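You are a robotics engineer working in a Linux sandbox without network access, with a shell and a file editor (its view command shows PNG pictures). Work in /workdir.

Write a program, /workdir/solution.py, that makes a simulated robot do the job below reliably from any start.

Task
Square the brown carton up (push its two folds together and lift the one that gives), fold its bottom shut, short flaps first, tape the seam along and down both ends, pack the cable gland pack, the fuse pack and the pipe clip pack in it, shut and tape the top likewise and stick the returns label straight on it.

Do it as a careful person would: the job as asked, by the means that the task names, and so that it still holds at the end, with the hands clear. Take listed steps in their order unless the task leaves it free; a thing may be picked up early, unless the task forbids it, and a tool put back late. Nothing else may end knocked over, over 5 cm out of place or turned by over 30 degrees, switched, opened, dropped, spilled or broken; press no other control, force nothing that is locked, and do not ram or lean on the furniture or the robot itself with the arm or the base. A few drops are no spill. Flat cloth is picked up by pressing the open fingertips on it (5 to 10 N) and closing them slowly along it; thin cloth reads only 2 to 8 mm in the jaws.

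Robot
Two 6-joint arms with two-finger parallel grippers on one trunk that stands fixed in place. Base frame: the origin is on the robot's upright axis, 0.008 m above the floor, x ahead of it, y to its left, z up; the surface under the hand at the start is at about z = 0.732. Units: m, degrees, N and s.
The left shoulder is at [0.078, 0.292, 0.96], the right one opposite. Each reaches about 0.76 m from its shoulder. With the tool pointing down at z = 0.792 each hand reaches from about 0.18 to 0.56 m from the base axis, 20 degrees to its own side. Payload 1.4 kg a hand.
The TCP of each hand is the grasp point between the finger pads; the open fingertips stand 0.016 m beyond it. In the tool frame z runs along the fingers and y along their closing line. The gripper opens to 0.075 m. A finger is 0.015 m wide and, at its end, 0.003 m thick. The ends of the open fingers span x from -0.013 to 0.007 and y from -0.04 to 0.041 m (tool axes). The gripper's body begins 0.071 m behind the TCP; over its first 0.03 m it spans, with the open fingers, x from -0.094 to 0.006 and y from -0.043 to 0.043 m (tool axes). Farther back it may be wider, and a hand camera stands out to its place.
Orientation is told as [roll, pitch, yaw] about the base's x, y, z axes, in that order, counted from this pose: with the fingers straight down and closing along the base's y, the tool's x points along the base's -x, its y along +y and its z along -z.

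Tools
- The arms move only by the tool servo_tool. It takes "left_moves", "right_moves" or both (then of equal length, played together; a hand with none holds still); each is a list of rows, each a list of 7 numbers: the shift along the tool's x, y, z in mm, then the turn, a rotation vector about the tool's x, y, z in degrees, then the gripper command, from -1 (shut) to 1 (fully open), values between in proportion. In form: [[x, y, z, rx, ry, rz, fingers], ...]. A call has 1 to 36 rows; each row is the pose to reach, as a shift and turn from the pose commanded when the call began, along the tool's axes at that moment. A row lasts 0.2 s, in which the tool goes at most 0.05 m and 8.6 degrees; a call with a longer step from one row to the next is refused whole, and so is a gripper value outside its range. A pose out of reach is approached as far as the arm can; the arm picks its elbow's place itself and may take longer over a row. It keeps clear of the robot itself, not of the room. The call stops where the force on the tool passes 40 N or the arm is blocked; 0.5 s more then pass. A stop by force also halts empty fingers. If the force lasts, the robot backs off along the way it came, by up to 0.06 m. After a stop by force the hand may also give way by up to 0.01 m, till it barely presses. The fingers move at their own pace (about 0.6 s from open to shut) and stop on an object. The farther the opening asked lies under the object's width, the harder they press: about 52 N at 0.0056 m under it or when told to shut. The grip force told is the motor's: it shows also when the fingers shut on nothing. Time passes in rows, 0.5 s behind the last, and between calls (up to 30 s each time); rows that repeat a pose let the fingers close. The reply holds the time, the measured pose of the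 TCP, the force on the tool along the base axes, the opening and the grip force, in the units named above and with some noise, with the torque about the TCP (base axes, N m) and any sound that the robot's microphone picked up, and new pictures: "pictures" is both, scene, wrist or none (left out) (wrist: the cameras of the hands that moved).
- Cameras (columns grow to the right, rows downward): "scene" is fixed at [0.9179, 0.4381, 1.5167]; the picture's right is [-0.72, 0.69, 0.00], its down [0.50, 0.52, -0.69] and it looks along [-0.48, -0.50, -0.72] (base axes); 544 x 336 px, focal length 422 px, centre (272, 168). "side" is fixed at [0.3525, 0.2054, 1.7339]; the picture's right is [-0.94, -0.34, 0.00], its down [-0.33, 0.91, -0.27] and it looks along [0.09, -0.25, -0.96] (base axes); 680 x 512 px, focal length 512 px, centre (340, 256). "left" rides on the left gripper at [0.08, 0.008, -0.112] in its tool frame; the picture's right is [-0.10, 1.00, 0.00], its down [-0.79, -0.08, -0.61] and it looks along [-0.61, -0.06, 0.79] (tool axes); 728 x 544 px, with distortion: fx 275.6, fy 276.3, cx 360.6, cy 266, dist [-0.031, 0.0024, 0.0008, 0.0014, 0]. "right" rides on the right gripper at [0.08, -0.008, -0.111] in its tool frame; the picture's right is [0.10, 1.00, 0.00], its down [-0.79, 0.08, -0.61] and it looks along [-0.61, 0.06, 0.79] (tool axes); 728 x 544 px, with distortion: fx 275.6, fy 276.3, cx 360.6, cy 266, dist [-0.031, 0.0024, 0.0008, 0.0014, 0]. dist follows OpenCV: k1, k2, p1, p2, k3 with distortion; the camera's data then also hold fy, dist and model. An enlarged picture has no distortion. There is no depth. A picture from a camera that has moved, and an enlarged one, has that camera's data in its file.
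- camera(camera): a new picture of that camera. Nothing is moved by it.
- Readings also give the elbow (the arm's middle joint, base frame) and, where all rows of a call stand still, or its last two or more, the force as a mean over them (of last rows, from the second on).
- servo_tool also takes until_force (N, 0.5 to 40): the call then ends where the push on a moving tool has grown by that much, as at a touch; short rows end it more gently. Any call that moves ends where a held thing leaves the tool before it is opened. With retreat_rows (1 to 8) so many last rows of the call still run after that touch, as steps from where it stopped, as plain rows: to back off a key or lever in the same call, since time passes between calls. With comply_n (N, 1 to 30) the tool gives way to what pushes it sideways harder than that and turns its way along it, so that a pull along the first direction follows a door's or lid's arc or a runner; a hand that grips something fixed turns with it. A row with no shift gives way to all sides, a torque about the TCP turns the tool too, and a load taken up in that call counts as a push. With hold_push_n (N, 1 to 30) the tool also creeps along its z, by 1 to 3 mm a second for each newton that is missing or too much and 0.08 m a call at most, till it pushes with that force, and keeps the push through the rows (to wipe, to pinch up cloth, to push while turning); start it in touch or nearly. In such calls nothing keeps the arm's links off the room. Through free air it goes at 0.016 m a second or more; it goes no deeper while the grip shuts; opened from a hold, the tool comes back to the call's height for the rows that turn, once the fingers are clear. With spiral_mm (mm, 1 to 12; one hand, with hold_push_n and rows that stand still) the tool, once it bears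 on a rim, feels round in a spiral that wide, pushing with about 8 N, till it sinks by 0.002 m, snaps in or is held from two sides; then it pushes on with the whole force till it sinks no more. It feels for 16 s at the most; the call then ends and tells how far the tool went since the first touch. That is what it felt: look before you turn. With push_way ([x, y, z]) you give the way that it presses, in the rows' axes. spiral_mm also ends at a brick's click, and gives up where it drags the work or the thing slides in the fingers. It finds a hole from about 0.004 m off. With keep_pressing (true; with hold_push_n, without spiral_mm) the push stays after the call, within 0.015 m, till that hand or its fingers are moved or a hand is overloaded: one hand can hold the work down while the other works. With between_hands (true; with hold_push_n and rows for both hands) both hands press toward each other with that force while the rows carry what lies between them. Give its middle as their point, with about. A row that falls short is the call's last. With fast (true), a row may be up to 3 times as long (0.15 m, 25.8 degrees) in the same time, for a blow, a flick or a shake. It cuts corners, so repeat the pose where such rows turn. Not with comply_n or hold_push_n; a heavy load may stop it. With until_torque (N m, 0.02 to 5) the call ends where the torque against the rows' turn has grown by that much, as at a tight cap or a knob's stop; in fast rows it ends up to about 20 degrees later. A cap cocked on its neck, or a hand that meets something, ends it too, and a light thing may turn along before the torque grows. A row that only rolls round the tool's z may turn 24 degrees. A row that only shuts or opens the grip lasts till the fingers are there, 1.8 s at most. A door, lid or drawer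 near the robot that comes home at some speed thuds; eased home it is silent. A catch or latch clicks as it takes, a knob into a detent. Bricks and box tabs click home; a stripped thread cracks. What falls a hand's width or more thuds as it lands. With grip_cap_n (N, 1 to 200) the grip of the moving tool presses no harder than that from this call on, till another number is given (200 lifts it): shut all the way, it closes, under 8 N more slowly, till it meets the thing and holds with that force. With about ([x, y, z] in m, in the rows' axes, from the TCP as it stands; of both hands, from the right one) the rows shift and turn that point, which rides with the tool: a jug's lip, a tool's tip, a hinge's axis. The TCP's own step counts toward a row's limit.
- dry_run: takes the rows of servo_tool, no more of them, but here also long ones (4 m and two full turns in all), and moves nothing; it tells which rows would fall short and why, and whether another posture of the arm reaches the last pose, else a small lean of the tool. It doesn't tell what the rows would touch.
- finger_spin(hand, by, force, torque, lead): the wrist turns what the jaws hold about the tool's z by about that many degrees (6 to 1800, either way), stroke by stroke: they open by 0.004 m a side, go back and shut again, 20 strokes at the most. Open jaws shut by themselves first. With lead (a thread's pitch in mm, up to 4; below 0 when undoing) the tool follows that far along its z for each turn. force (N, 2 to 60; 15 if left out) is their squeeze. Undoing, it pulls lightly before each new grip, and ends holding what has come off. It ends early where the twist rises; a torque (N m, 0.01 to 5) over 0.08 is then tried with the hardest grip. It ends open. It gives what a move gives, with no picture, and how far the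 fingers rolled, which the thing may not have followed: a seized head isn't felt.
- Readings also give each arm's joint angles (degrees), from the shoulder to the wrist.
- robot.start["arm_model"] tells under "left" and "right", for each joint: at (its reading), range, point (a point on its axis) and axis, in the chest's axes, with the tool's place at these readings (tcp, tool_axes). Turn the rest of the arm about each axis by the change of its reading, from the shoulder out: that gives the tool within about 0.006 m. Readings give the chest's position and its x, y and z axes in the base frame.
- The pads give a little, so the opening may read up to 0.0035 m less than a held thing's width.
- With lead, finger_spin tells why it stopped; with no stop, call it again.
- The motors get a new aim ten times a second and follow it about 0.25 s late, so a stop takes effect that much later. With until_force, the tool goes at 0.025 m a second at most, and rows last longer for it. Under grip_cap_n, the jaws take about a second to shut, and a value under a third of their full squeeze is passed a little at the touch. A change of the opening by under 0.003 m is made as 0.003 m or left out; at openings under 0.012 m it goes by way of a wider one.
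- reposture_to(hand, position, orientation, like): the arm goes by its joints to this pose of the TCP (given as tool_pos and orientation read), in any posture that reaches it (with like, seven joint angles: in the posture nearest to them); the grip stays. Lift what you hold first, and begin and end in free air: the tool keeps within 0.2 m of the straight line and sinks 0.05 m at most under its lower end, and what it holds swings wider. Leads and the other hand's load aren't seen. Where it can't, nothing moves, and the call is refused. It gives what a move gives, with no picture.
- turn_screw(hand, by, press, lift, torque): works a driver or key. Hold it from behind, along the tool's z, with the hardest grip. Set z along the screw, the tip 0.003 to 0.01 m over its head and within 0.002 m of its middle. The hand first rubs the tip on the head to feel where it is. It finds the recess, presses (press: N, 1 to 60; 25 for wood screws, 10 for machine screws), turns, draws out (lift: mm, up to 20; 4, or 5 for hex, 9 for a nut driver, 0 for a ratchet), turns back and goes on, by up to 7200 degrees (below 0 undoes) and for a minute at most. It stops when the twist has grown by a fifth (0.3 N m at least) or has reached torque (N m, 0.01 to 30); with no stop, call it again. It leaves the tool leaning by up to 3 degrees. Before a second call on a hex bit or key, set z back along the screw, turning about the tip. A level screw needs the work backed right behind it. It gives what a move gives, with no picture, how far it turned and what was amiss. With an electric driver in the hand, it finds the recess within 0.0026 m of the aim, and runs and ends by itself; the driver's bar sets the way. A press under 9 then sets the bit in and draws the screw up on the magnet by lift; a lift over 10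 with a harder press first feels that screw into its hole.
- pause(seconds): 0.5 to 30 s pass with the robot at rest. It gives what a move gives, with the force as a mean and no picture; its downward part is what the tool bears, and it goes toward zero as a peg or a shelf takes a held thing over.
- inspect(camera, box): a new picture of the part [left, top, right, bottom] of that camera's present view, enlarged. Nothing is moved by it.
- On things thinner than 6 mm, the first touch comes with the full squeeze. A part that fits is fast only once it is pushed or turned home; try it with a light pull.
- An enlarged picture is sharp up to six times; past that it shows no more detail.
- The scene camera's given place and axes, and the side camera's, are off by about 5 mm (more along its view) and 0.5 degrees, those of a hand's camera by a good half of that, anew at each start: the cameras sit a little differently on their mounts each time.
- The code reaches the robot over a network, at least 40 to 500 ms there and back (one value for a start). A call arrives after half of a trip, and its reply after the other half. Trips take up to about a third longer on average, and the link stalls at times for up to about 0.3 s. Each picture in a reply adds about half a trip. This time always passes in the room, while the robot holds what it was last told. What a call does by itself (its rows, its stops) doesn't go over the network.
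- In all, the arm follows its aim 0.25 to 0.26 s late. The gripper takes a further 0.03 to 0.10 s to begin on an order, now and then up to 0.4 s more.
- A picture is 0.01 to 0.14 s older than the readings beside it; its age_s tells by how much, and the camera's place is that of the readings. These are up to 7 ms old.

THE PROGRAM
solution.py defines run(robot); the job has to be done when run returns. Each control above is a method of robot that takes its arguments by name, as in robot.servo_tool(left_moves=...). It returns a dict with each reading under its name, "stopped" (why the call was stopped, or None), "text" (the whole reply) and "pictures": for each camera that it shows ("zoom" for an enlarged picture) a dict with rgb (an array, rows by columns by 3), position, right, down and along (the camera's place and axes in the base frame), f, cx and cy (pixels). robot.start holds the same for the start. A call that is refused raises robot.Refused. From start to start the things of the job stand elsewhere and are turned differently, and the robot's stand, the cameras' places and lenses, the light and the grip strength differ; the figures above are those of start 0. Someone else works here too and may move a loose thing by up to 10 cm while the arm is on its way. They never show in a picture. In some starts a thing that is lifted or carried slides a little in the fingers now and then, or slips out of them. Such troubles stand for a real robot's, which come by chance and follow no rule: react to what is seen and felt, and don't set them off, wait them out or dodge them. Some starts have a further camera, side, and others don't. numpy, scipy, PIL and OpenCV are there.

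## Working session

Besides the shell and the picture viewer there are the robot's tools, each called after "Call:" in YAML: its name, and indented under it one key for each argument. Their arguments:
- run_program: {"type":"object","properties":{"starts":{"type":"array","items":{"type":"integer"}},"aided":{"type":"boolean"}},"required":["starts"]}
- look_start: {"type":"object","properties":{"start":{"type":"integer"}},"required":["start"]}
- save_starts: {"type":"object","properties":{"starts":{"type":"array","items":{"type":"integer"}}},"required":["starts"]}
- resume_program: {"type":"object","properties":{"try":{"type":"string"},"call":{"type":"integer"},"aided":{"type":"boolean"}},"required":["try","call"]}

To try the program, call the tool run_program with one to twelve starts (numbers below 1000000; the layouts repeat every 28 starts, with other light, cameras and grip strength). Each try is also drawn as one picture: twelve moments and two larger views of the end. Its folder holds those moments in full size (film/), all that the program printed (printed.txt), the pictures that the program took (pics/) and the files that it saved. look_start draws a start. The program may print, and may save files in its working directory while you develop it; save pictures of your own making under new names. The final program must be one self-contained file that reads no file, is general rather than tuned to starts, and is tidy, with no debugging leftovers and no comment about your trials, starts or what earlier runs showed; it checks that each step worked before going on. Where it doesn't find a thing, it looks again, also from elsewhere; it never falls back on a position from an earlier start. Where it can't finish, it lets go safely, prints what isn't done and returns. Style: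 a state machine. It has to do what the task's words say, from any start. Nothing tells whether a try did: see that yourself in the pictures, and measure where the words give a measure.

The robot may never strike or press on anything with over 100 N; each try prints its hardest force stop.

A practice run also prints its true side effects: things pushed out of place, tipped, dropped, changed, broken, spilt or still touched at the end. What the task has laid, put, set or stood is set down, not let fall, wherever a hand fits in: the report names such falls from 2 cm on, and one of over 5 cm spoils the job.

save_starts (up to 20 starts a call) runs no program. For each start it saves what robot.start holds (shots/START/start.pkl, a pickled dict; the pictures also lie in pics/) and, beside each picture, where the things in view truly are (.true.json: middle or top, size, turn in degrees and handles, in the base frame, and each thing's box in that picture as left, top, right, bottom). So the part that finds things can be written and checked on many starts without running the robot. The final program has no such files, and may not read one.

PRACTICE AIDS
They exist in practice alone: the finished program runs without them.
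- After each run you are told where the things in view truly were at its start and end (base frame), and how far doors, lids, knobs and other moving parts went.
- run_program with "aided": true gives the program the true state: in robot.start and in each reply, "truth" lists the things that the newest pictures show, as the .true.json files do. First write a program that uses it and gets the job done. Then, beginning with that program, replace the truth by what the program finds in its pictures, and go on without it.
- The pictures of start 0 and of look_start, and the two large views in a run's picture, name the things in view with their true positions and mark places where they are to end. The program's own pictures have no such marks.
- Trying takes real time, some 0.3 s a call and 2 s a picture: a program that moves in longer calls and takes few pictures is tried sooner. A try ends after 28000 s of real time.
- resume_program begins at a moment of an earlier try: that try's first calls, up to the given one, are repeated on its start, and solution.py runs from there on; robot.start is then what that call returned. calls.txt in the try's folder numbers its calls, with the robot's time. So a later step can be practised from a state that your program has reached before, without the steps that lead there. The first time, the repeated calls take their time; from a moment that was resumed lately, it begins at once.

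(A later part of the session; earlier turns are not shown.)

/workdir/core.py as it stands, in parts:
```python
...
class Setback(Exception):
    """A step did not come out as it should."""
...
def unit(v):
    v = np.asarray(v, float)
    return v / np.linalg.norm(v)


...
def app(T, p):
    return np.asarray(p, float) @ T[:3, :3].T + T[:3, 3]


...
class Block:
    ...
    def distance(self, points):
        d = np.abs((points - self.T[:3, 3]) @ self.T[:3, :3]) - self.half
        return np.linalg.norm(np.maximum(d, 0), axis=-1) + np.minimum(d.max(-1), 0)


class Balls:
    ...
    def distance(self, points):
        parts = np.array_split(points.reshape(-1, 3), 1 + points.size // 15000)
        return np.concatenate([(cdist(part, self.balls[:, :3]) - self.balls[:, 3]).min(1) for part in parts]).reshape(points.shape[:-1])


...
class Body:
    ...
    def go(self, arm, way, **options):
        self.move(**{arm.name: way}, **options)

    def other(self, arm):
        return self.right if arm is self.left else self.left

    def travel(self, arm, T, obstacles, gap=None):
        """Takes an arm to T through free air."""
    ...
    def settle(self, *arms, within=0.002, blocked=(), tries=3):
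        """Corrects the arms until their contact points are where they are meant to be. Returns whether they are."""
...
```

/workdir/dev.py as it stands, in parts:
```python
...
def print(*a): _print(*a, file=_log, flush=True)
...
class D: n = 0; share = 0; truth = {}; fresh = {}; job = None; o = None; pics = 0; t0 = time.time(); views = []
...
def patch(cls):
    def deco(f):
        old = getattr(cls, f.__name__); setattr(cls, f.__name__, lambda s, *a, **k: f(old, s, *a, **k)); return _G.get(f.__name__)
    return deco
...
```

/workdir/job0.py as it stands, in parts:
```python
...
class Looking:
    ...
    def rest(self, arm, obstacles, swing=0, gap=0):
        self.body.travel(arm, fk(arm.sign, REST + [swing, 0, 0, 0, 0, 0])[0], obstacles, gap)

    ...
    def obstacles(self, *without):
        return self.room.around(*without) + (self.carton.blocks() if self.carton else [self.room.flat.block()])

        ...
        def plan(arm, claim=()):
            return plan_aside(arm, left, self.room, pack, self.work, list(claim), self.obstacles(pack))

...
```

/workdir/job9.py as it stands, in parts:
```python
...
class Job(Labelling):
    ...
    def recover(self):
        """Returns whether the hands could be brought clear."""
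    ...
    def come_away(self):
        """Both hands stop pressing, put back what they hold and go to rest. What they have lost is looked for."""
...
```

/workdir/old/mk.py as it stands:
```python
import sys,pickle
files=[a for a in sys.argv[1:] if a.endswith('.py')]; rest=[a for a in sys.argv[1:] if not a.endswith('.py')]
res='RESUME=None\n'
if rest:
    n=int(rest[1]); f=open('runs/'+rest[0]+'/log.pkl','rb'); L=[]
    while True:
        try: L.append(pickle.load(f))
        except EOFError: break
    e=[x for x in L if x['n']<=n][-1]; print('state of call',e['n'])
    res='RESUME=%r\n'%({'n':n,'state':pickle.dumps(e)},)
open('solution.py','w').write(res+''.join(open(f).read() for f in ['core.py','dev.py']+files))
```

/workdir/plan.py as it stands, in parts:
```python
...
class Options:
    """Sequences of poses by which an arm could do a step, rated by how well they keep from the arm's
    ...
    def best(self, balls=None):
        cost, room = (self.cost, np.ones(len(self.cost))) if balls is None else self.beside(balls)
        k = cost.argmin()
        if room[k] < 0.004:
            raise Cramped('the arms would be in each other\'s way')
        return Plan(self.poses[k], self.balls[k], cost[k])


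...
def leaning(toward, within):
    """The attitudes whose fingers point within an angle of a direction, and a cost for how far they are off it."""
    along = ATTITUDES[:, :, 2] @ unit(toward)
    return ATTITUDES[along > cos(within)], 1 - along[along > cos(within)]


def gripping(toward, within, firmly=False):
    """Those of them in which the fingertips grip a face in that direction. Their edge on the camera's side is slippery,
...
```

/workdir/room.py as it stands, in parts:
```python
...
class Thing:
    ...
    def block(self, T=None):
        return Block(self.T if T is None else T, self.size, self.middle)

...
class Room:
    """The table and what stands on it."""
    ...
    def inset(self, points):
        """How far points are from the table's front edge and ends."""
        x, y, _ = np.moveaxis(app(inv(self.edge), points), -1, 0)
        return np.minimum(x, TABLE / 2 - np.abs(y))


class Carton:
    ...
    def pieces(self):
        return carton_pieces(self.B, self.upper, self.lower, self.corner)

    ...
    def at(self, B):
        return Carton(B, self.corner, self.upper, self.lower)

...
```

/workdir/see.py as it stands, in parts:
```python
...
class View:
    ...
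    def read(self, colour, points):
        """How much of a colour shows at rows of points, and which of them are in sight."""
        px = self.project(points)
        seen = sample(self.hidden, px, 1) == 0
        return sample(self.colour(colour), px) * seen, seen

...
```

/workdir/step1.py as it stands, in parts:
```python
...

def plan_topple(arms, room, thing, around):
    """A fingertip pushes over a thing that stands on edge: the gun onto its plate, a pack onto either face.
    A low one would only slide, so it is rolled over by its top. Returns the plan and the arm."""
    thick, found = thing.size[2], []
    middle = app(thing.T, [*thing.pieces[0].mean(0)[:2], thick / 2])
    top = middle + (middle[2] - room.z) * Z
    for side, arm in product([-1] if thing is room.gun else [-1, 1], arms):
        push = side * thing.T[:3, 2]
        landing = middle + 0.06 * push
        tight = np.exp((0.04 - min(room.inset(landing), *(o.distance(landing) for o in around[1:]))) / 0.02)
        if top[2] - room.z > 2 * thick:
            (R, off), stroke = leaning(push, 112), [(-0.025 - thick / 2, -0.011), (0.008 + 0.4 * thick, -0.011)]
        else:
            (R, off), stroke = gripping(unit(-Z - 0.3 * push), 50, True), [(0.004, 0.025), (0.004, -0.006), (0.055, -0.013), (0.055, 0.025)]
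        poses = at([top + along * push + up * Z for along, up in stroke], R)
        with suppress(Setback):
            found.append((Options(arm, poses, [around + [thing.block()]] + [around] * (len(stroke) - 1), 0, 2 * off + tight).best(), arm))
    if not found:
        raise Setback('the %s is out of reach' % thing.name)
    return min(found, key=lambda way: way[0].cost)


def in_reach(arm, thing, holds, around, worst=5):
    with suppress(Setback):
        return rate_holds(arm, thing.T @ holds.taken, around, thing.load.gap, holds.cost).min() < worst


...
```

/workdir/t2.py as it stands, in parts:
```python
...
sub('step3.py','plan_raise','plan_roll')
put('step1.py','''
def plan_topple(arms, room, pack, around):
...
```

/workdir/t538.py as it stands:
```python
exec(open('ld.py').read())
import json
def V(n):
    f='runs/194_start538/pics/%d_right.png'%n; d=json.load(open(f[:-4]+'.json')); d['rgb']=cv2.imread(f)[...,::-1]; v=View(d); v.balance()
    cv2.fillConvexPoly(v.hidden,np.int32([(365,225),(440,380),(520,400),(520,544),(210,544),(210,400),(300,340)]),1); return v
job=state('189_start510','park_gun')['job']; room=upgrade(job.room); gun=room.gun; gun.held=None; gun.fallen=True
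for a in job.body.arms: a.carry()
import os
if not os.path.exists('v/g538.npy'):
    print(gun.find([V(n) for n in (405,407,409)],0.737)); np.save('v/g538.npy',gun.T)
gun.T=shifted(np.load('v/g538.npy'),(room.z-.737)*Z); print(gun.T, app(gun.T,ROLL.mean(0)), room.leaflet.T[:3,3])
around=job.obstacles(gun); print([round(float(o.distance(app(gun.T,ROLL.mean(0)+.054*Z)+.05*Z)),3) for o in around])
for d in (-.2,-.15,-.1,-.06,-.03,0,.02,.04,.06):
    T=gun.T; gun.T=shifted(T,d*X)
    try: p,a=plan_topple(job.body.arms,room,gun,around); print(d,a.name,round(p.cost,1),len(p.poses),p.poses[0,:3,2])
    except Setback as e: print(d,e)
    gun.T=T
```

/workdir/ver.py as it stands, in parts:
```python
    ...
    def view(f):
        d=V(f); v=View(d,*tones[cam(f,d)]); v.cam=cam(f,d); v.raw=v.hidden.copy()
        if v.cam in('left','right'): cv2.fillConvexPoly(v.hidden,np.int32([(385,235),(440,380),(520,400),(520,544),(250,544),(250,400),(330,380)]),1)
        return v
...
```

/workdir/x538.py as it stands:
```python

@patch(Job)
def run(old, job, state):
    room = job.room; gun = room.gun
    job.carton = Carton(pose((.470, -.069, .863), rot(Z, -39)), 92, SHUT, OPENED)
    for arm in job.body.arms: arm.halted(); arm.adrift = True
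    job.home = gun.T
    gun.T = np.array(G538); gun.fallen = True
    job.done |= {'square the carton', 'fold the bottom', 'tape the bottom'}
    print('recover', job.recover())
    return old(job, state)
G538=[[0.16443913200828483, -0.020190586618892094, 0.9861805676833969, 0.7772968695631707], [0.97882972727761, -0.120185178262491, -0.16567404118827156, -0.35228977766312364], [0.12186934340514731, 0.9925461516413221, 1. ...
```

```bash
cd /workdir && python3 - <<'EOF'
s=open('step1.py').read()
a=s.index('def plan_topple'); b=s.index('def in_reach')
new='''def plan_topple(arms, room, thing, around):
    """A fingertip pushes over a thing that stands on edge: the gun onto its plate, a pack onto either face.
    One that is too low or too far for that is rolled over by its top. Returns the plan and the arm."""
    thick, found = thing.size[2], []
    middle = app(thing.T, [*thing.pieces[0].mean(0)[:2], thick / 2])
    top = middle + (middle[2] - room.z) * Z
    tall = top[2] - room.z > 2 * thick
    arc = [(0.004, -0.006), (0.055, -0.013)] + [(0.1, -0.034)] * int(tall)
    for side, arm, rolled in product([-1] if thing is room.gun else [-1, 1], arms, {True, not tall}):
        push = side * thing.T[:3, 2]
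        landing = middle + 0.06 * push
        tight = np.exp((0.04 - min(room.inset(landing), *(o.distance(landing) for o in around[1:]))) / 0.02)
        if rolled:
            (R, off), stroke = gripping(unit(-Z - 0.3 * push), 50, True), [(0.004, 0.025), *arc, (arc[-1][0], 0.025)]
        else:
            (R, off), stroke = leaning(push, 112), [(-0.025 - thick / 2, -0.011), (0.008 + 0.4 * thick, -0.011)]
        poses = at([top + along * push + up * Z for along, up in stroke], R)
        with suppress(Setback):
            cost = 2 * off + tight + 6 * (rolled and tall)
            found.append((Options(arm, poses, [around + [thing.block()]] + [around] * (len(stroke) - 1), 0, cost).best(), arm))
    if not found:
        raise Setback('the %s is out of reach' % thing.name)
    return min(found, key=lambda way: way[0].cost)


'''
open('step1.py','w').write(s[:a]+new+s[b:])
x=open('x538.py').read()
x=x.replace("""    print('recover', job.recover())
    return old(job, state)
""","""    job.come_away()
@patch(Job)
def prod(old, job, arm, plan, *a):
    D.k = getattr(D, 'k', 0) + 1
    if D.k > 2: raise Setback('enough')
    print('plan', plan.poses[0], plan.poses[:, :3, 3])
    job.rest(job.body.other(arm), job.obstacles(), -20)
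    job.body.travel(arm, plan.poses[0], job.obstacles(), 0)
    job.body.settle(arm)
    for T in [*plan.poses[1:], plan.poses[0]]:
        job.body.go(arm, T, speed=0.04)
        job.eyes.view('right'); job.eyes.view('scene'); t = D.truth['blue tape gun']; print('gun', t['centre'], t['yaw'], t['tilt'])
    job.rest(arm, job.obstacles())
""")
open('x538b.py','w').write(x)
EOF
timeout 250 python3 t538.py | tail -9; python3 mk.py 195_start538 square as=park_gun x538b.py
```

```text
-0.2 right 2.8 2 [ 0.439  0.47  -0.766]
-0.15 right 6.1 5 [ 0.5    0.    -0.866]
-0.1 right 6.2 5 [ 0.643  0.    -0.766]
-0.06 right 6.4 5 [ 0.766  0.    -0.643]
-0.03 right 6.6 5 [ 0.866  0.    -0.5  ]
0 right 7.3 5 [ 0.866  0.    -0.5  ]
0.02 the tape gun is out of reach
0.04 the tape gun is out of reach
0.06 the tape gun is out of reach
resume 195_start538 82
```

Call:
resume_program:
  try: "194_start538"
  call: 372
  aided: true

```text
start 538: the program ran to its end; ended at 565 s after 63 calls; force stops 0; side effects: none; picture: runs/197_start538/film.png
truly, at the start (base frame, m): brown carton middle [0.503, -0.051, 0.739], turned -94.0 degrees; cable gland pack middle [0.375, 0.173, 0.757], turned -36.0 degrees; brown carton inside top [0.458, -0.047, 0.815], turned -94.0 degrees; fuse pack middle [0.494, 0.211, 0.747], turned -42.0 degrees; pipe clip pack middle [0.522, 0.359, 0.756], turned -63.0 degrees; returns label middle [0.668, 0.221, 0.812], turned -63.0 degrees; brown carton front bottom flap middle [0.414, -0.044, 0.739], turned to 0.0 degrees (shut 90.0, open 0.0); brown carton left bottom flap middle [0.421, -0.009, 0.745], turned to 0.0 degrees (shut 90.0, open 0.0); brown carton back bottom flap middle [0.403, -0.193, 0.748], turned to 0.0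 degrees (shut 90.0, open 0.0); brown carton right bottom flap middle [0.404, -0.229, 0.741], turned to -0.0 degrees (shut 90.0, open 0.0); brown carton left wall middle [0.506, -0.016, 0.745], turned to 2.0 degrees (shut 90.0, open 0.0); brown carton back wall middle [0.491, -0.2, 0.748], turned to 178.0 degrees (shut 90.0, open 0.0); brown carton right wall middle [0.488, -0.236, 0.741], turned to 2.0 degrees (shut 90.0, open 0.0); brown carton left top flap middle [0.59, -0.022, 0.745], turned to 0.0 degrees (shut 90.0, open 0.0); brown carton front top flap middle [0.591, -0.058, 0.739], turned to 0.0 degrees (shut 90.0, open 0.0); brown carton back top flap middle [0.58, -0.207, 0.748], turned to 0.0 degrees (shut 90.0, open 0.0)
truly, at the end (base frame, m): brown carton middle [0.42, -0.127, 0.863], turned -39.0 degrees; cable gland pack middle [0.383, 0.439, 0.757], turned 76.0 degrees; brown carton inside top [0.469, -0.068, 0.908], turned -39.0 degrees; fuse pack middle [0.494, 0.211, 0.747], turned -42.0 degrees; pipe clip pack middle [0.522, 0.359, 0.756], turned -63.0 degrees; returns label middle [0.668, 0.221, 0.812], turned -63.0 degrees; brown carton right wall middle [0.558, -0.14, 0.863], turned to 87.5 degrees (shut 90.0, open 0.0); blue tape gun middle [0.787, -0.388, 0.783], turned 88.0 degrees; brown carton right bottom flap middle [0.529, -0.115, 0.91], turned to 90.0 degrees (shut 90.0, open 0.0); brown carton right top flap middle [0.558, -0.141, 0.778], turned to 0.0 degrees (shut 90.0, open 0.0); brown carton front bottom flap middle [0.444, -0.098, 0.914], turned to 90.2 degrees (shut 90.0, open 0.0); brown carton front top flap middle [0.421, -0.126, 0.775], turned to 1.6 degrees (shut 90.0, open 0.0); brown carton left wall middle [0.385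, 0.001, 0.863], turned to 87.5 degrees (shut 90.0, open 0.0); brown carton back bottom flap middle [0.498, -0.042, 0.914], turned to 90.3 degrees (shut 90.0, open 0.0); brown carton left bottom flap middle [0.413, -0.024, 0.91], turned to 90.0 degrees (shut 90.0, open 0.0)
truly, parts that move: brown carton front bottom flap turns from 90 (shut) to 0 (open) degrees: 0 at the start, 0 to 90.2 on the way, 90.2 at the end; brown carton left bottom flap turns from 90 (shut) to 0 (open) degrees: 0 at the start, 0 to 90 on the way, 90 at the end; brown carton back bottom flap turns from 90 (shut) to 0 (open) degrees: 0 at the start, 0 to 90.3 on the way, 90.3 at the end; brown carton right bottom flap turns from 90 (shut) to 0 (open) degrees: -0 at the start, -0 to 90 on the way, 90 at the end; brown carton left wall turns from 90 (shut) to 0 (open) degrees: 2 at the start, 2 to 87.5 on the way, 87.5 at the end; brown carton back wall turns from 90 (shut) to 0 (open) degrees: 178 at the start, 92.5 to 178 on the way, 92.5 at the end; brown carton right wall turns from 90 (shut) to 0 (open) degrees: 2 at the start, 2 to 87.5 on the way, 87.5 at the end; brown carton left top flap turns from 90 (shut) to 0 (open) degrees: 0 at the start, 0 to 0 on the way, 0 at the end
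```

```bash
cd /workdir && cp old/final_193.py solution.py; sed 's/ # .*//' runs/197_start538/log.txt | cut -c1-170 | head -120
```

```text
  83 come_away l 302,301,1022 e 0,0,0 F 0,0,-0 g 75 | r 419,-515,981 e -0,0,-0 F 0,-0,-0 g 0
  85 travel l 309,300,1021 e 1,0,-1 F 0,-0,1 g 75
  86 travel l 309,300,1021 e 2,0,-1 F 0,-0,1 g 0
  88 travel r 301,-300,1019 e -6,-0,-3 F -0,-0,2 g 0
  89 travel r 302,-300,1019 e -6,-0,-3 F -0,-0,2 g 0
  90 travel r 586,-370,1022 e 2,-2,1 F -0,1,1 g 0
~ 91 tape gun False 1 share 0.00 False ('800,-390,783', 83.0) 12,99,0 90
  92 travel r 701,-394,899 e 3,1,-0 F 1,-1,-1 g 0
~ 93 tape gun False 2 share 0.00 False ('800,-390,783', 83.0) 12,99,0 90
  94 travel r 476,-485,918 e -0,1,-1 F -1,0,1 g 0
~ 95 tape gun True 3 share 0.00 ('773,-352', 83) ('800,-390,783', 83.0) 12,99,0 90
plan [[ 0.039 -0.528  0.848  0.784]
 [-0.921 -0.349 -0.174 -0.355]
 [ 0.388 -0.774 -0.5    0.893]
 [ 0.     0.     0.     1.   ]] [[ 0.784 -0.355  0.893]
 [ 0.784 -0.355  0.862]
 [ 0.733 -0.349  0.855]
 [ 0.689 -0.344  0.834]
 [ 0.689 -0.344  0.893]]
  96 travel l 297,387,1021 e 4,2,-1 F 0,-0,0 g 0
  97 travel r 797,-357,890 e -1,1,5 F 1,-0,-0 g 0
  98 settle r 797,-356,884 e -0,1,-1 F 2,-1,-1 g 0
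  99 prod r 797,-357,854 e -0,1,-0 F 2,-0,-1 g 0
gun [0.8, -0.39, 0.783] 83.0 90
  102 prod r 748,-354,843 e 1,-2,-5 F -3,1,2 g 0
gun [0.794, -0.389, 0.783] 86.0 90
  105 prod r 701,-348,822 e -2,-1,-4 F -2,1,1 g 0
gun [0.794, -0.389, 0.783] 86.0 90
  108 prod r 700,-348,878 e -2,-1,-7 F -1,0,1 g 0
gun [0.794, -0.389, 0.783] 86.0 90
  111 prod r 800,-355,886 e 2,2,1 F 3,-1,-1 g 0
gun [0.794, -0.389, 0.783] 86.0 90
  114 travel r 303,-299,1023 e -4,1,1 F -0,0,-0 g 0
  115 travel r 581,-367,1022 e -1,-1,1 F 0,0,0 g 0
~ 116 tape gun False 1 share 0.00 False ('794,-389,783', 86.0) 12,99,0 90
  117 travel r 696,-392,900 e -0,2,2 F 2,-1,-2 g 0
~ 118 tape gun False 2 share 0.00 False ('794,-389,783', 86.0) 12,99,0 90
  119 travel r 419,-515,985 e -2,-0,2 F 0,0,-1 g 0
~ 120 tape gun True 3 share 0.00 ('765,-354', 86) ('794,-389,783', 86.0) 12,99,0 90
plan [[ 0.181  0.578  0.796  0.777]
 [ 0.922  0.181 -0.342 -0.352]
 [-0.342  0.796 -0.5    0.893]
 [ 0.     0.     0.     1.   ]] [[ 0.777 -0.352  0.893]
 [ 0.777 -0.352  0.862]
 [ 0.726 -0.349  0.855]
 [ 0.681 -0.345  0.834]
 [ 0.681 -0.345  0.893]]
  121 travel l 297,387,1021 e 4,2,-1 F 0,-0,0 g 0
  122 travel r 791,-359,891 e 1,-1,6 F 2,-0,-1 g 0
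  123 settle r 789,-359,884 e -1,-1,-1 F 2,-0,-1 g 0
  124 prod r 790,-359,854 e -0,-2,0 F 4,-0,-2 g 0
gun [0.794, -0.389, 0.783] 86.0 90
  127 prod r 738,-355,842 e -1,-1,-5 F -4,1,3 g 0
gun [0.787, -0.388, 0.783] 88.0 90
  130 prod r 693,-352,822 e -1,-1,-4 F -4,1,3 g 0
gun [0.787, -0.388, 0.783] 88.0 90
  133 prod r 693,-352,880 e -1,-1,-5 F -5,1,3 g 0
gun [0.787, -0.388, 0.783] 88.0 90
  136 prod r 790,-358,886 e -0,-1,1 F 1,-0,-1 g 0
gun [0.787, -0.388, 0.783] 88.0 90
  139 travel r 307,-296,1024 e -1,4,2 F -0,-1,-2 g 0
  140 travel r 577,-368,1020 e 1,-1,-1 F 0,0,1 g 0
~ 141 tape gun False 1 share 0.00 False ('787,-388,783', 88.0) 12,99,0 90
  142 travel r 693,-394,898 e 3,0,-1 F 1,-0,-1 g 0
~ 143 tape gun False 2 share 0.00 False ('787,-388,783', 88.0) 12,99,0 90
  144 travel r 474,-484,915 e -2,2,-3 F -1,0,1 g 0
~ 145 tape gun True 3 share 0.00 ('757,-354', 88) ('787,-388,783', 88.0) 12,99,0 90
!RECOVER 145 Setback('enough') ['come_away:2970', 'come_away:2812', 'set_right:2828', 'lay_flat:2847', 'prod:3004']
= end 145 61s wall 88 bbf=90 fbf=90 ftf=2 lbf=90 rbf=90 @420,-127,863 y-39 t90
```

```bash
cd /workdir && ls runs/197_start538/pics | grep png | head -30; grep -n "^ROLL\|^HUB" room.py; grep -n "def slide" -A32 job0.py; grep -n "def touch" -A22 core.py plan.py job0.py | head -60
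```

```text
412_right.png
421_right.png
423_right.png
425_right.png
431_right.png
432_scene.png
434_right.png
435_scene.png
437_right.png
438_scene.png
440_right.png
441_scene.png
443_right.png
444_scene.png
447_right.png
449_right.png
451_right.png
456_right.png
457_scene.png
459_right.png
460_scene.png
462_right.png
463_scene.png
465_right.png
466_scene.png
468_right.png
469_scene.png
472_right.png
474_right.png
476_right.png
166:HUB, HANDLE = disc(0.0365, (-0.001, 0.009, 0.054)), cuboid((0.126, 0.02, 0.029), (-0.125, -0.02, 0.03))
167:ROLL = disc(0.046, (0, 0.009, 0.029))
171:ROLLER = np.array([0.105, -0.0555, 0.029])
216:    def slide(self, arms, thing, path, points, around, force=6):
217-        """Fingertips press on top of a thing, at points of it, and lead it along a path, if it is still where that begins."""
218-        body = self.body
219-        plans = dict(zip(arms, plan_slide(arms, path, points, around)))
220-        above = {arm: Way(shifted(plan.poses[0], 0.03 * Z), gap=0) for arm, plan in plans.items()}
221-        self.bring(above)
222-        if self.aim_at(arms[0], thing) is None:
223-            return
224-        self.bring(above)
225-        body.move(**{arm.name: [plan.poses[0], Way(plan.poses[0], -force * Z)] for arm, plan in plans.items()}, speed=0.05)
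226-        body.move(**{arm.name: [Way(T, force * (0.75 * unit(T[:3, 3] - S[:3, 3]) - Z)) for S, T in zip(plan.poses, plan.poses[1:])]
227-                     for arm, plan in plans.items()}, speed=0.06)
228-        ends = {arm.name: shifted(arm.goal, arm.error()) for arm in arms}
229-        body.move(**{name: [Way(T, -4 * Z), T, shifted(T, 0.04 * Z)] for name, T in ends.items()}, speed=0.1)
230-        thing.T = path[-1]
231-
232-    def draw(self, arms, thing, points, force):
233-        path, arm = plan_draw(arms, self.room, thing, points, self.obstacles(thing))
234-        self.slide([arm], thing, path, [points], self.obstacles(thing), force)
235-        self.rest(arm, self.obstacles())
236-
237-    def put_aside(self, pack, claimed):
238-        """Moves a pack to within easy reach of the left hand and off the claimed points. One that lies too far for
239-        that hand is first handed over by the right one, or drawn nearer."""
240-        left, right = self.body.arms
241-
242-        def plan(arm, claim=()):
243-            return plan_aside(arm, left, self.room, pack, self.work, list(claim), self.obstacles(pack))
244-
245-        def can_carry(arm):
246-            with suppress(Setback):
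247-                return in_reach(arm, pack, pack_holds(pack), self.obstacles(pack)) and plan(arm)
248-
```

```bash
cd /workdir && python3 - <<'EOF'
import cv2,numpy as np
p='runs/197_start538/pics/'
a=[cv2.resize(cv2.imread(p+'%d_scene.png'%n)[150:336,330:544],(428,372)) for n in (432,435,457)]
b=[cv2.imread(p+'%d_right.png'%n)[60:432,150:578] for n in (431,434,456)]
cv2.imwrite('v/a.png',np.vstack([np.hstack(a),np.hstack(b)]))
EOF
```

```text
(no output)
```

View /workdir/v/a.png

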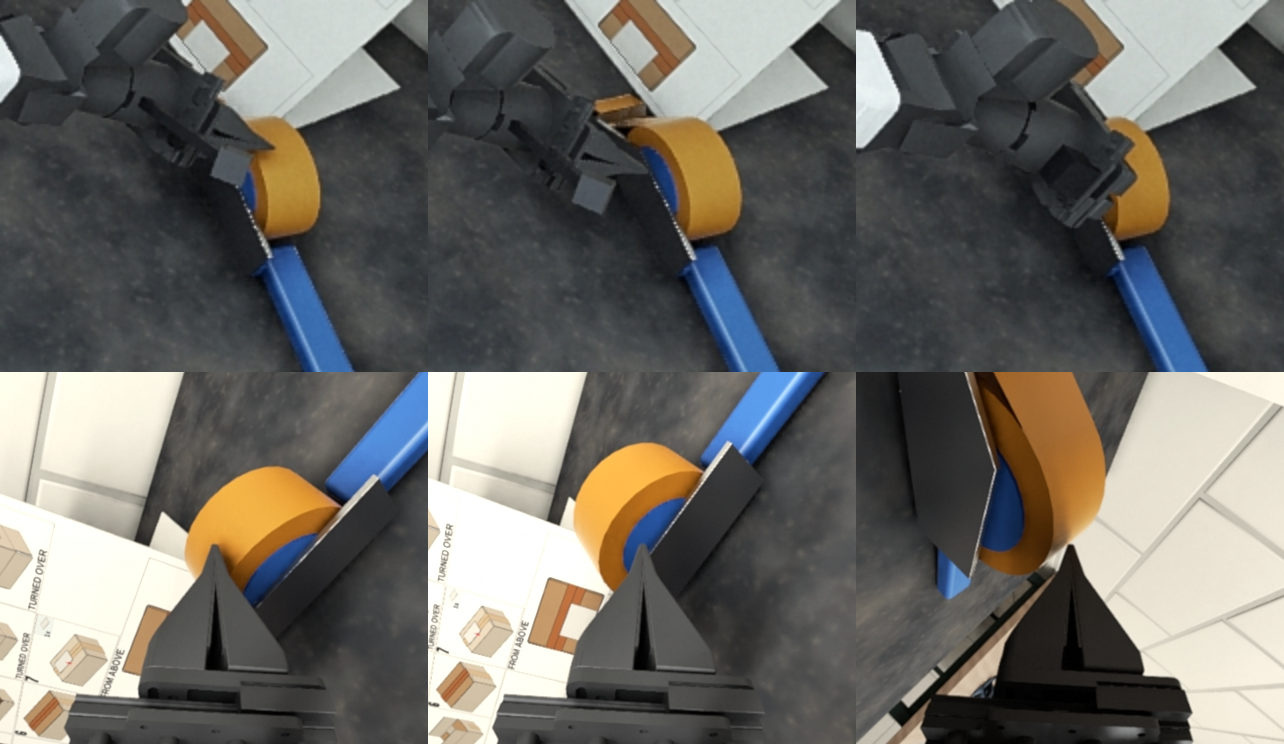

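```bash
cd /workdir && sed -n 160,200p room.py && python3 - <<'EOF'
s=open('step1.py').read()
s=s.replace("    top = middle + (middle[2] - room.z) * Z\n    tall = top[2] - room.z > 2 * thick\n","    top = np.r_[middle[:2], app(thing.T, thing.pieces[0])[:, 2].max()]\n    tall = top[2] - room.z > 2 * thick\n")
open('step1.py','w').write(s)
EOF
grep -l "prod" runs/*/log.txt | wc -l; grep -H "tape gun True.* [0-9-]*,[0-9-]*,-\?0 [0-9]*$" runs/*/log.txt | grep -v "19[67]_" | cut -c1-150 | head -20
```

```text
LEFT_PART, MIDDLE_PART = ((0.05, -0.3), (0.9, 0.7)), ((0.2, -0.45), (0.72, 0.25))
RIGHT_PART, BACK_PART = ((-0.05, -0.85), (0.85, -0.1)), ((0.4, -0.6), (1.0, 0.45))
WHOLE_TABLE = (0, -0.85), (0.9, 0.7)
TABLE, LABEL_HEIGHT = 1.38, 0.0755
HUB, HANDLE = disc(0.0365, (-0.001, 0.009, 0.054)), cuboid((0.126, 0.02, 0.029), (-0.125, -0.02, 0.03))
ROLL = disc(0.046, (0, 0.009, 0.029))
SLANT = pose(R=rot(X, -29.5))
TAPE_STRIPS = [(out, np.linspace(0.114 * out - 0.041 * Z, 0.114 * out - 0.017 * Z, 6)) for out in (X, -X)]
TAPE_STRIPS.append((-Z, np.linspace((-0.09, 0, -0.054), (0.09, 0, -0.054), 12)))
ROLLER = np.array([0.105, -0.0555, 0.029])

# The space round the gun and its parts: their corners, their paint, and the side from which they cover the others.
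BLUE, TAPE, PLAIN = 1, 2, 3
GUN_PARTS = [(cuboid((0.42, 0.22, 0.14), (-0.03, 0, 0.029)), PLAIN, None),
             (np.array([(-0.082, -0.035, 0), (-0.082, 0.021, 0), (0.03, 0.021, 0), (0.112, -0.058, 0)]), PLAIN, -20 * Z),
             (HUB - 0.05 * Z, BLUE, -10 * Z), (HUB, BLUE, 10 * Z), (HANDLE, BLUE, -X)]
GUN_PARTS += [(np.vstack([outline - 0.024 * Z, outline + 0.024 * Z]), TAPE, 0 * X)
              for outline in (disc(0.053, ROLL.mean(0)), disc(0.01, ROLLER), np.array([(0.045, 0.037, 0.029), ROLLER - 0.012 * X]))]

# What matters in carrying a thing: its weight and middle, its working point, balls that enclose it, its width
# between the jaws, how wide they open and how hard they grip for it, and how far it may lie off in them.
Load = namedtuple('Load', 'weight middle contact balls width gap force slack')
GUN = Load(4.3, [0, -0.01, 0.029], ROLLER,
           np.array([(0.03 * cos(a), 0.009 + 0.03 * sin(a), 0.029, 0.031) for a in range(0, 360, 60)]
                    + [(0.07, -0.04, 0.029, 0.028), (0.092, -0.05, 0.015, 0.016), (0.092, -0.05, 0.043, 0.016)]
                    + [(x, -0.02, 0.029, 0.018) for x in (-0.08, -0.11, -0.14, -0.17)]), 0.022, 0.05, 200, 0.009)


def pack_load(size):
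    radius = size[2] / 2
    balls = [(x, y, radius, radius) for x in np.linspace(-1, 1, 4) * (size[0] / 2 - 0.7 * radius)
             for y in np.array([-1, 1]) * (size[1] / 2 - 0.7 * radius)]
    return Load(1.0, radius * Z, radius * Z, np.array(balls), size[1], OPEN, 25, 0.012)


class Room:
    """The table and what stands on it."""

    def __init__(self):
22
runs/122_start75/log.txt:~ 781 tape gun True 3 share 0.52 ('357,-171', 131) ('364,-211,784', 130.0) 37,-93,0 90
runs/122_start75/log.txt:~ 790 tape gun True 3 share 0.64 ('356,-167', 131) ('364,-211,784', 130.0) 37,-93,0 90
runs/122_start75/log.txt:~ 800 tape gun True 3 share 0.55 ('385,-143', 132) ('392,-186,784', 131.0) 37,-93,0 90
runs/122_start75/log.txt:~ 810 tape gun True 3 share 0.54 ('409,-118', 127) ('415,-161,784', 127.0) 37,-93,0 90
runs/122_start75/log.txt:~ 820 tape gun True 3 share 0.79 ('436,-102', 106) ('439,-141,784', 122.0) 12,99,0 90
runs/122_start75/log.txt:~ 833 tape gun True 3 share 0.84 ('436,-102', 123) ('439,-141,784', 122.0) 37,-93,0 90
runs/122_start75/log.txt:~ 843 tape gun True 3 share 0.64 ('464,-82', 117) ('460,-125,784', 116.0) 37,-93,0 90
runs/122_start75/log.txt:~ 853 tape gun True 3 share 0.63 ('491,-69', 113) ('484,-112,784', 112.0) 37,-93,0 90
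runs/122_start75/log.txt:~ 863 tape gun True 3 share 0.47 ('514,-55', 97) ('508,-98,784', 117.0) 12,99,0 90
runs/122_start75/log.txt:~ 872 tape gun True 3 share 0.45 ('509,-56', 118) ('508,-98,784', 117.0) 37,-93,0 90
runs/122_start75/log.txt:~ 882 tape gun True 3 share 0.86 ('499,-56', 110) ('526,-89,784', 120.0) 12,99,0 90
runs/122_start75/log.txt:~ 892 tape gun True 3 share 0.72 ('461,-91', 144) ('484,-129,784', 141.0) 37,-93,0 90
runs/122_start75/log.txt:~ 902 tape gun True 3 share 0.63 ('468,-86', 138) ('481,-129,784', 137.0) 37,-93,0 90
runs/122_start75/log.txt:~ 918 tape gun True 3 share 0.55 ('511,-48', 107) ('497,-113,788', 127.0) 12,99,0 65
runs/122_start75/log.txt:~ 951 tape gun True 3 share 0.57 ('504,-55', 107) ('497,-113,788', 127.0) 12,99,0 65
runs/122_start75/log.txt:~ 968 tape gun True 3 share 0.42 ('500,-63', 127) ('497,-113,788', 127.0) 37,-93,0 65
runs/125_start78/log.txt:~ 254 tape gun True 3 share 0.61 ('600,-325', 131) ('603,-371,788', 130.0) 37,-93,0 90
runs/125_start78/log.txt:~ 263 tape gun True 3 share 0.49 ('599,-325', 130) ('603,-371,788', 130.0) 37,-93,0 90
runs/125_start78/log.txt:~ 272 tape gun True 3 share 0.49 ('600,-325', 130) ('603,-371,788', 130.0) 37,-93,0 90
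runs/126_start78/log.txt:~ 275 tape gun True 3 share 0.29 ('510,-590', 164) ('538,-629,788', 164.0) 37,-93,0 90
```

```bash
cd /workdir && sed -n 200,222p room.py; grep -n "def block" -B2 -A8 see.py room.py | head -50; cat > t.py <<'EOF'
exec(open('ld.py').read())
r=Room(); g=r.gun
print(g.size,[p.size for p in r.packs], g.pieces[0].mean(0), np.ptp(g.pieces[0],axis=0))
for k,v in g.__dict__.items():
    if k not in('pieces',): print(k, str(v)[:600])
EOF
timeout 100 python3 t.py
```

```text
    def __init__(self):
        self.z, self.edge = 0.74, None
        self.flat = Blank('carton', 'brown', ajar(FLAT), (0.37, 0.25, 0.013), (0, 0), MIDDLE_PART, range(-180, 0, 10))
        self.gun = Gun('tape gun', 'blue', [HUB, HANDLE], (0.307, 0.125, 0.058), (-0.038, -0.003),
                       RIGHT_PART, range(-90, 91, 9), GUN)
        self.label = Thing('returns label', 'white', [cuboid((0.076, 0.114, 0.0002), (0, 0, LABEL_HEIGHT))],
                           (0.12, 0.118, 0.075), (0, 0.026), LEFT_PART, range(-180, 0, 10))
        self.leaflet = Thing('leaflet', 'white', [app(SLANT, cuboid((0.42, 0.002, 0.303), (0, 0, 0.1515)))],
                             (0.42, 0.193, 0.265), (0, 0.0965), BACK_PART, range(-160, -39, 5))
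        self.packs = [Thing(name, colour, [cuboid(size, (0, 0, size[2] / 2))], size, (0, 0), LEFT_PART, range(0, 180, 12), pack_load(size))
                      for name, colour, size in (('cable gland pack', 'yellow', (0.1, 0.054, 0.04)),
                                                 ('pipe clip pack', 'red', (0.095, 0.05, 0.038)),
                                                 ('fuse pack', 'green', (0.078, 0.054, 0.02)))]

    def around(self, *without):
        """What the arms have to keep clear of, apart from the carton."""
        blocks = [Block(pose((0.5, 0, self.z - 0.1)), (2, 3, 0.2)),
                  Block(self.leaflet.T @ SLANT, (0.42, 0.1, 0.31), (0, 0.05, 0.155))]
        if self.label not in without:
            blocks.append(Block(self.label.T, (0.076, 0.114, 0.002), (0, 0, LABEL_HEIGHT)))
        loose = [thing for thing in [self.gun] + self.packs if thing not in without and thing.T is not None and thing.held is None]
        return blocks + [thing.block() for thing in [self.label] + loose]

room.py-42-        return next((T for T in holds if self.block(pose()).distance(app(T, [TIP, TIP / 2])).min() < -0.003), None)
room.py-43-
room.py:44:    def block(self, T=None):
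room.py-45-        return Block(self.T if T is None else T, self.size, self.middle)
room.py-46-
room.py-47-    def refine(self, views, z, guess, play=0.003):
room.py-48-        """Fits the thing to the views, with some play in its height. That counts in full only if more than one piece is seen."""
room.py-49-        x, share = fit(views, lambda x: [app(place(x, x[3]), piece) for piece in self.pieces], self.colour, [*guess, z], (0.02, 0.02, 10, play))
room.py-50-        T = place(x, x[3])
room.py-51-        seen = sorted(sum(len(view.edges([app(T, piece)], self.colour, 0.004)[0]) for view in views) for piece in self.pieces)
room.py-52-        return share * min(1, seen[-2:][0] / 15), T
--
room.py-299-        return max(0, sum(contrasts)) / (len(contrasts) + 6)
room.py-300-
room.py:301:    def blocks(self):
room.py-302-        """One block round the carton and its flaps."""
room.py-303-        foot, top = self.ends()
room.py-304-        top = max(top, 0.115 * self.sprung)
room.py-305-        return [Block(self.B, (0.228 + WIDTH * abs(cos(self.corner)), 0.008 + WIDTH * sin(self.corner), top - foot), (top + foot) / 2 * Z)]
room.py-306-
room.py-307-    def find(self, views, loose):
room.py-308-        """Fits the carton to the views, near where it was or else up to a hand's width from there. Returns the
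room.py-309-        share of its outline that agrees, or 0 if that is too small."""
[0.307 0.125 0.058] [array([0.1  , 0.054, 0.04 ]), array([0.095, 0.05 , 0.038]), array([0.078, 0.054, 0.02 ])] [-0.001  0.009  0.054] [0.073 0.073 0.   ]
name tape gun
colour blue
region ((-0.05, -0.85), (0.85, -0.1))
yaws range(-90, 91, 9)
size [0.307 0.125 0.058]
middle [-0.038 -0.003  0.029]
load Load(weight=4.3, middle=[0, -0.01, 0.029], contact=array([ 0.105, -0.056,  0.029]), balls=array([[ 0.03 ,  0.009,  0.029,  0.031],
       [ 0.015,  0.035,  0.029,  0.031],
       [-0.015,  0.035,  0.029,  0.031],
       [-0.03 ,  0.009,  0.029,  0.031],
       [-0.015, -0.017,  0.029,  0.031],
       [ 0.015, -0.017,  0.029,  0.031],
       [ 0.07 , -0.04 ,  0.029,  0.028],
       [ 0.092, -0.05 ,  0.015,  0.016],
       [ 0.092, -0.05 ,  0.043,  0.016],
       [-0.08 , -0.02 ,  0.029,  0.018],
       [-0.11 , -0.02 ,  0.029,  0.018],
       [-0.14 , -0.02 ,  0.029,  0.018],
       [-0.17 , -0
T None
held None
holder None
fallen False
```

```bash
cd /workdir && cp step1.py old/step1_arc.py && cp old/step1_193.py step1.py && python3 - <<'EOF'
s=open('step1.py').read()
s=s.replace("    top = middle + (middle[2] - room.z) * Z\n","    top = middle + (0.05 if thing is room.gun else middle[2] - room.z) * Z\n")
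open('step1.py','w').write(s)
EOF
diff old/step1_193.py step1.py; sed -i 's/if D.k > 2/if D.k > 3/' x538b.py; python3 mk.py 195_start538 square as=park_gun x538b.py
```

```text
215c215
<     top = middle + (middle[2] - room.z) * Z
---
>     top = middle + (0.05 if thing is room.gun else middle[2] - room.z) * Z
resume 195_start538 82
```

Call:
resume_program:
  try: "194_start538"
  call: 372
  aided: true

```text
start 538: the program ran to its end; ended at 559 s after 49 calls; force stops 0; side effects: none; picture: runs/198_start538/film.png
truly, at the start (base frame, m): brown carton middle [0.503, -0.051, 0.739], turned -94.0 degrees; cable gland pack middle [0.375, 0.173, 0.757], turned -36.0 degrees; brown carton inside top [0.458, -0.047, 0.815], turned -94.0 degrees; fuse pack middle [0.494, 0.211, 0.747], turned -42.0 degrees; pipe clip pack middle [0.522, 0.359, 0.756], turned -63.0 degrees; returns label middle [0.668, 0.221, 0.812], turned -63.0 degrees; brown carton front bottom flap middle [0.414, -0.044, 0.739], turned to 0.0 degrees (shut 90.0, open 0.0); brown carton left bottom flap middle [0.421, -0.009, 0.745], turned to 0.0 degrees (shut 90.0, open 0.0); brown carton back bottom flap middle [0.403, -0.193, 0.748], turned to 0.0 degrees (shut 90.0, open 0.0); brown carton right bottom flap middle [0.404, -0.229, 0.741], turned to -0.0 degrees (shut 90.0, open 0.0); brown carton left wall middle [0.506, -0.016, 0.745], turned to 2.0 degrees (shut 90.0, open 0.0); brown carton back wall middle [0.491, -0.2, 0.748], turned to 178.0 degrees (shut 90.0, open 0.0); brown carton right wall middle [0.488, -0.236, 0.741], turned to 2.0 degrees (shut 90.0, open 0.0); brown carton left top flap middle [0.59, -0.022, 0.745], turned to 0.0 degrees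 (shut 90.0, open 0.0); brown carton front top flap middle [0.591, -0.058, 0.739], turned to 0.0 degrees (shut 90.0, open 0.0); brown carton back top flap middle [0.58, -0.207, 0.748], turned to 0.0 degrees (shut 90.0, open 0.0)
truly, at the end (base frame, m): brown carton middle [0.42, -0.127, 0.863], turned -39.0 degrees; cable gland pack middle [0.383, 0.439, 0.757], turned 76.0 degrees; brown carton inside top [0.469, -0.068, 0.908], turned -39.0 degrees; fuse pack middle [0.494, 0.211, 0.747], turned -42.0 degrees; pipe clip pack middle [0.522, 0.359, 0.756], turned -63.0 degrees; returns label middle [0.668, 0.221, 0.812], turned -63.0 degrees; blue tape gun middle [0.569, -0.435, 0.766], turned 94.0 degrees; brown carton right wall middle [0.558, -0.14, 0.863], turned to 87.5 degrees (shut 90.0, open 0.0); brown carton right top flap middle [0.558, -0.141, 0.778], turned to 0.0 degrees (shut 90.0, open 0.0); brown carton right bottom flap middle [0.529, -0.115, 0.91], turned to 90.0 degrees (shut 90.0, open 0.0); brown carton front top flap middle [0.421, -0.126, 0.775], turned to 1.6 degrees (shut 90.0, open 0.0); brown carton front bottom flap middle [0.444, -0.098, 0.914], turned to 90.2 degrees (shut 90.0, open 0.0); brown carton back bottom flap middle [0.498, -0.042, 0.914], turned to 90.3 degrees (shut 90.0, open 0.0); brown carton left wall middle [0.385, 0.001, 0.863], turned to 87.5 degrees (shut 90.0, open 0.0); brown carton left bottom flap middle [0.413, -0.024, 0.91], turned to 90.0 degrees (shut 90.0, open 0.0); brown carton back wall middle [0.522, -0.012, 0.863], turned to 92.5 degrees (shut 90.0, open 0.0)
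truly, parts that move: brown carton front bottom flap turns from 90 (shut) to 0 (open) degrees: 0 at the start, 0 to 90.2 on the way, 90.2 at the end; brown carton left bottom flap turns from 90 (shut) to 0 (open) degrees: 0 at the start, 0 to 90 on the way, 90 at the end; brown carton back bottom flap turns from 90 (shut) to 0 (open) degrees: 0 at the start, 0 to 90.3 on the way, 90.3 at the end; brown carton right bottom flap turns from 90 (shut) to 0 (open) degrees: -0 at the start, -0 to 90 on the way, 90 at the end; brown carton left wall turns from 90 (shut) to 0 (open) degrees: 2 at the start, 2 to 87.5 on the way, 87.5 at the end; brown carton back wall turns from 90 (shut) to 0 (open) degrees: 178 at the start, 92.5 to 178 on the way, 92.5 at the end; brown carton right wall turns from 90 (shut) to 0 (open) degrees: 2 at the start, 2 to 87.5 on the way, 87.5 at the end; brown carton left top flap turns from 90 (shut) to 0 (open) degrees: 0 at the start, 0 to 0 on the way, 0 at the end
```

```bash
cd /workdir && cp old/final_193.py solution.py; sed 's/ # .*//' runs/198_start538/log.txt | cut -c1-170 | sed -n 11,120p
```

```text
~ 95 tape gun True 3 share 0.00 ('771,-354', 84) ('800,-390,783', 83.0) 12,99,0 90
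plan [[ 0.181  0.578  0.796  0.783]
 [ 0.922  0.181 -0.342 -0.353]
 [-0.342  0.796 -0.5    0.881]
 [ 0.     0.     0.     1.   ]] [[ 0.783 -0.353  0.881]
 [ 0.783 -0.353  0.85 ]
 [ 0.733 -0.348  0.843]
 [ 0.733 -0.348  0.881]]
  96 travel l 297,387,1022 e 4,2,-0 F 0,-0,0 g 0
  97 travel r 798,-361,877 e 2,-3,4 F 2,0,-1 g 0
  98 settle r 794,-359,868 e -2,-1,-6 F -0,0,1 g 0
  99 settle r 795,-359,869 e -1,-0,-5 F -2,1,2 g 0
  100 settle r 795,-360,869 e -1,-1,-5 F -5,1,3 g 0
  101 prod r 798,-359,853 e 2,-0,11 F 3,-0,-2 g 0
gun [0.8, -0.39, 0.783] 83.0 90
  104 prod r 749,-355,845 e 4,-2,10 F -3,0,1 g 0
gun [0.783, -0.388, 0.785] 86.0 70
  107 prod r 745,-354,870 e -0,-1,-3 F -4,1,3 g 0
gun [0.725, -0.384, 0.766] 92.0 0
  110 prod r 794,-359,875 e -2,0,1 F -0,0,-1 g 0
gun [0.725, -0.384, 0.766] 92.0 0
  113 travel r 304,-299,1018 e -3,1,-4 F -1,-0,4 g 0
  114 travel r 581,-367,1024 e 0,1,3 F 1,-1,-0 g 0
~ 115 tape gun False 1 share 0.00 False ('725,-384,766', 92.0) 12,99,0 0
  116 travel r 698,-393,903 e 3,2,5 F 2,-1,-2 g 0
~ 117 tape gun False 2 share 0.00 False ('725,-384,766', 92.0) 12,99,0 0
  118 travel r 421,-511,985 e 0,3,2 F 0,-0,-1 g 0
~ 119 tape gun True 3 share 0.00 ('724,-351', 91) ('725,-384,766', 92.0) 0,0,100 0
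  120 travel r 717,-354,824 e 2,-3,3 F 2,0,-2 g 0
  121 travel r 717,-354,824 e 2,-2,4 F 2,0,-2 g 0
  122 slide r 714,-355,790 e -2,-3,-1 F 2,0,-12 g 0
  123 slide r 540,-412,791 e -4,-4,0 F -7,-2,-9 g 0
  124 slide r 540,-409,832 e 0,2,1 F -1,-0,2 g 0
  125 travel r 307,-305,1023 e -1,-5,1 F -0,1,3 g 0
  126 travel r 358,-373,1010 e 1,-1,1 F 1,-0,-0 g 0
~ 127 tape gun False 1 share 0.00 False ('569,-435,766', 94.0) 0,0,100 0
  128 travel r 490,-386,892 e -2,1,-1 F -0,-0,0 g 0
~ 129 tape gun False 2 share 0.00 False ('569,-435,766', 94.0) 0,0,100 0
  130 travel r 558,-464,877 e 2,1,1 F 1,-0,-1 g 0
~ 131 tape gun True 3 share 0.00 ('566,-401', 93) ('569,-435,766', 94.0) 0,0,100 0
= end 131 57s wall 88 bbf=90 fbf=90 ftf=2 lbf=90 rbf=90 @471,-70,863 y-39 t90
```

```bash
cd /workdir && python3 mk.py final && cp solution.py old/final_199.py && diff old/final_193.py solution.py; python3 -c "import ast;ast.parse(open('solution.py').read())" && echo ok
```

```text
1505c1505
<     top = middle + (middle[2] - room.z) * Z
---
>     top = middle + (0.05 if thing is room.gun else middle[2] - room.z) * Z
ok
```

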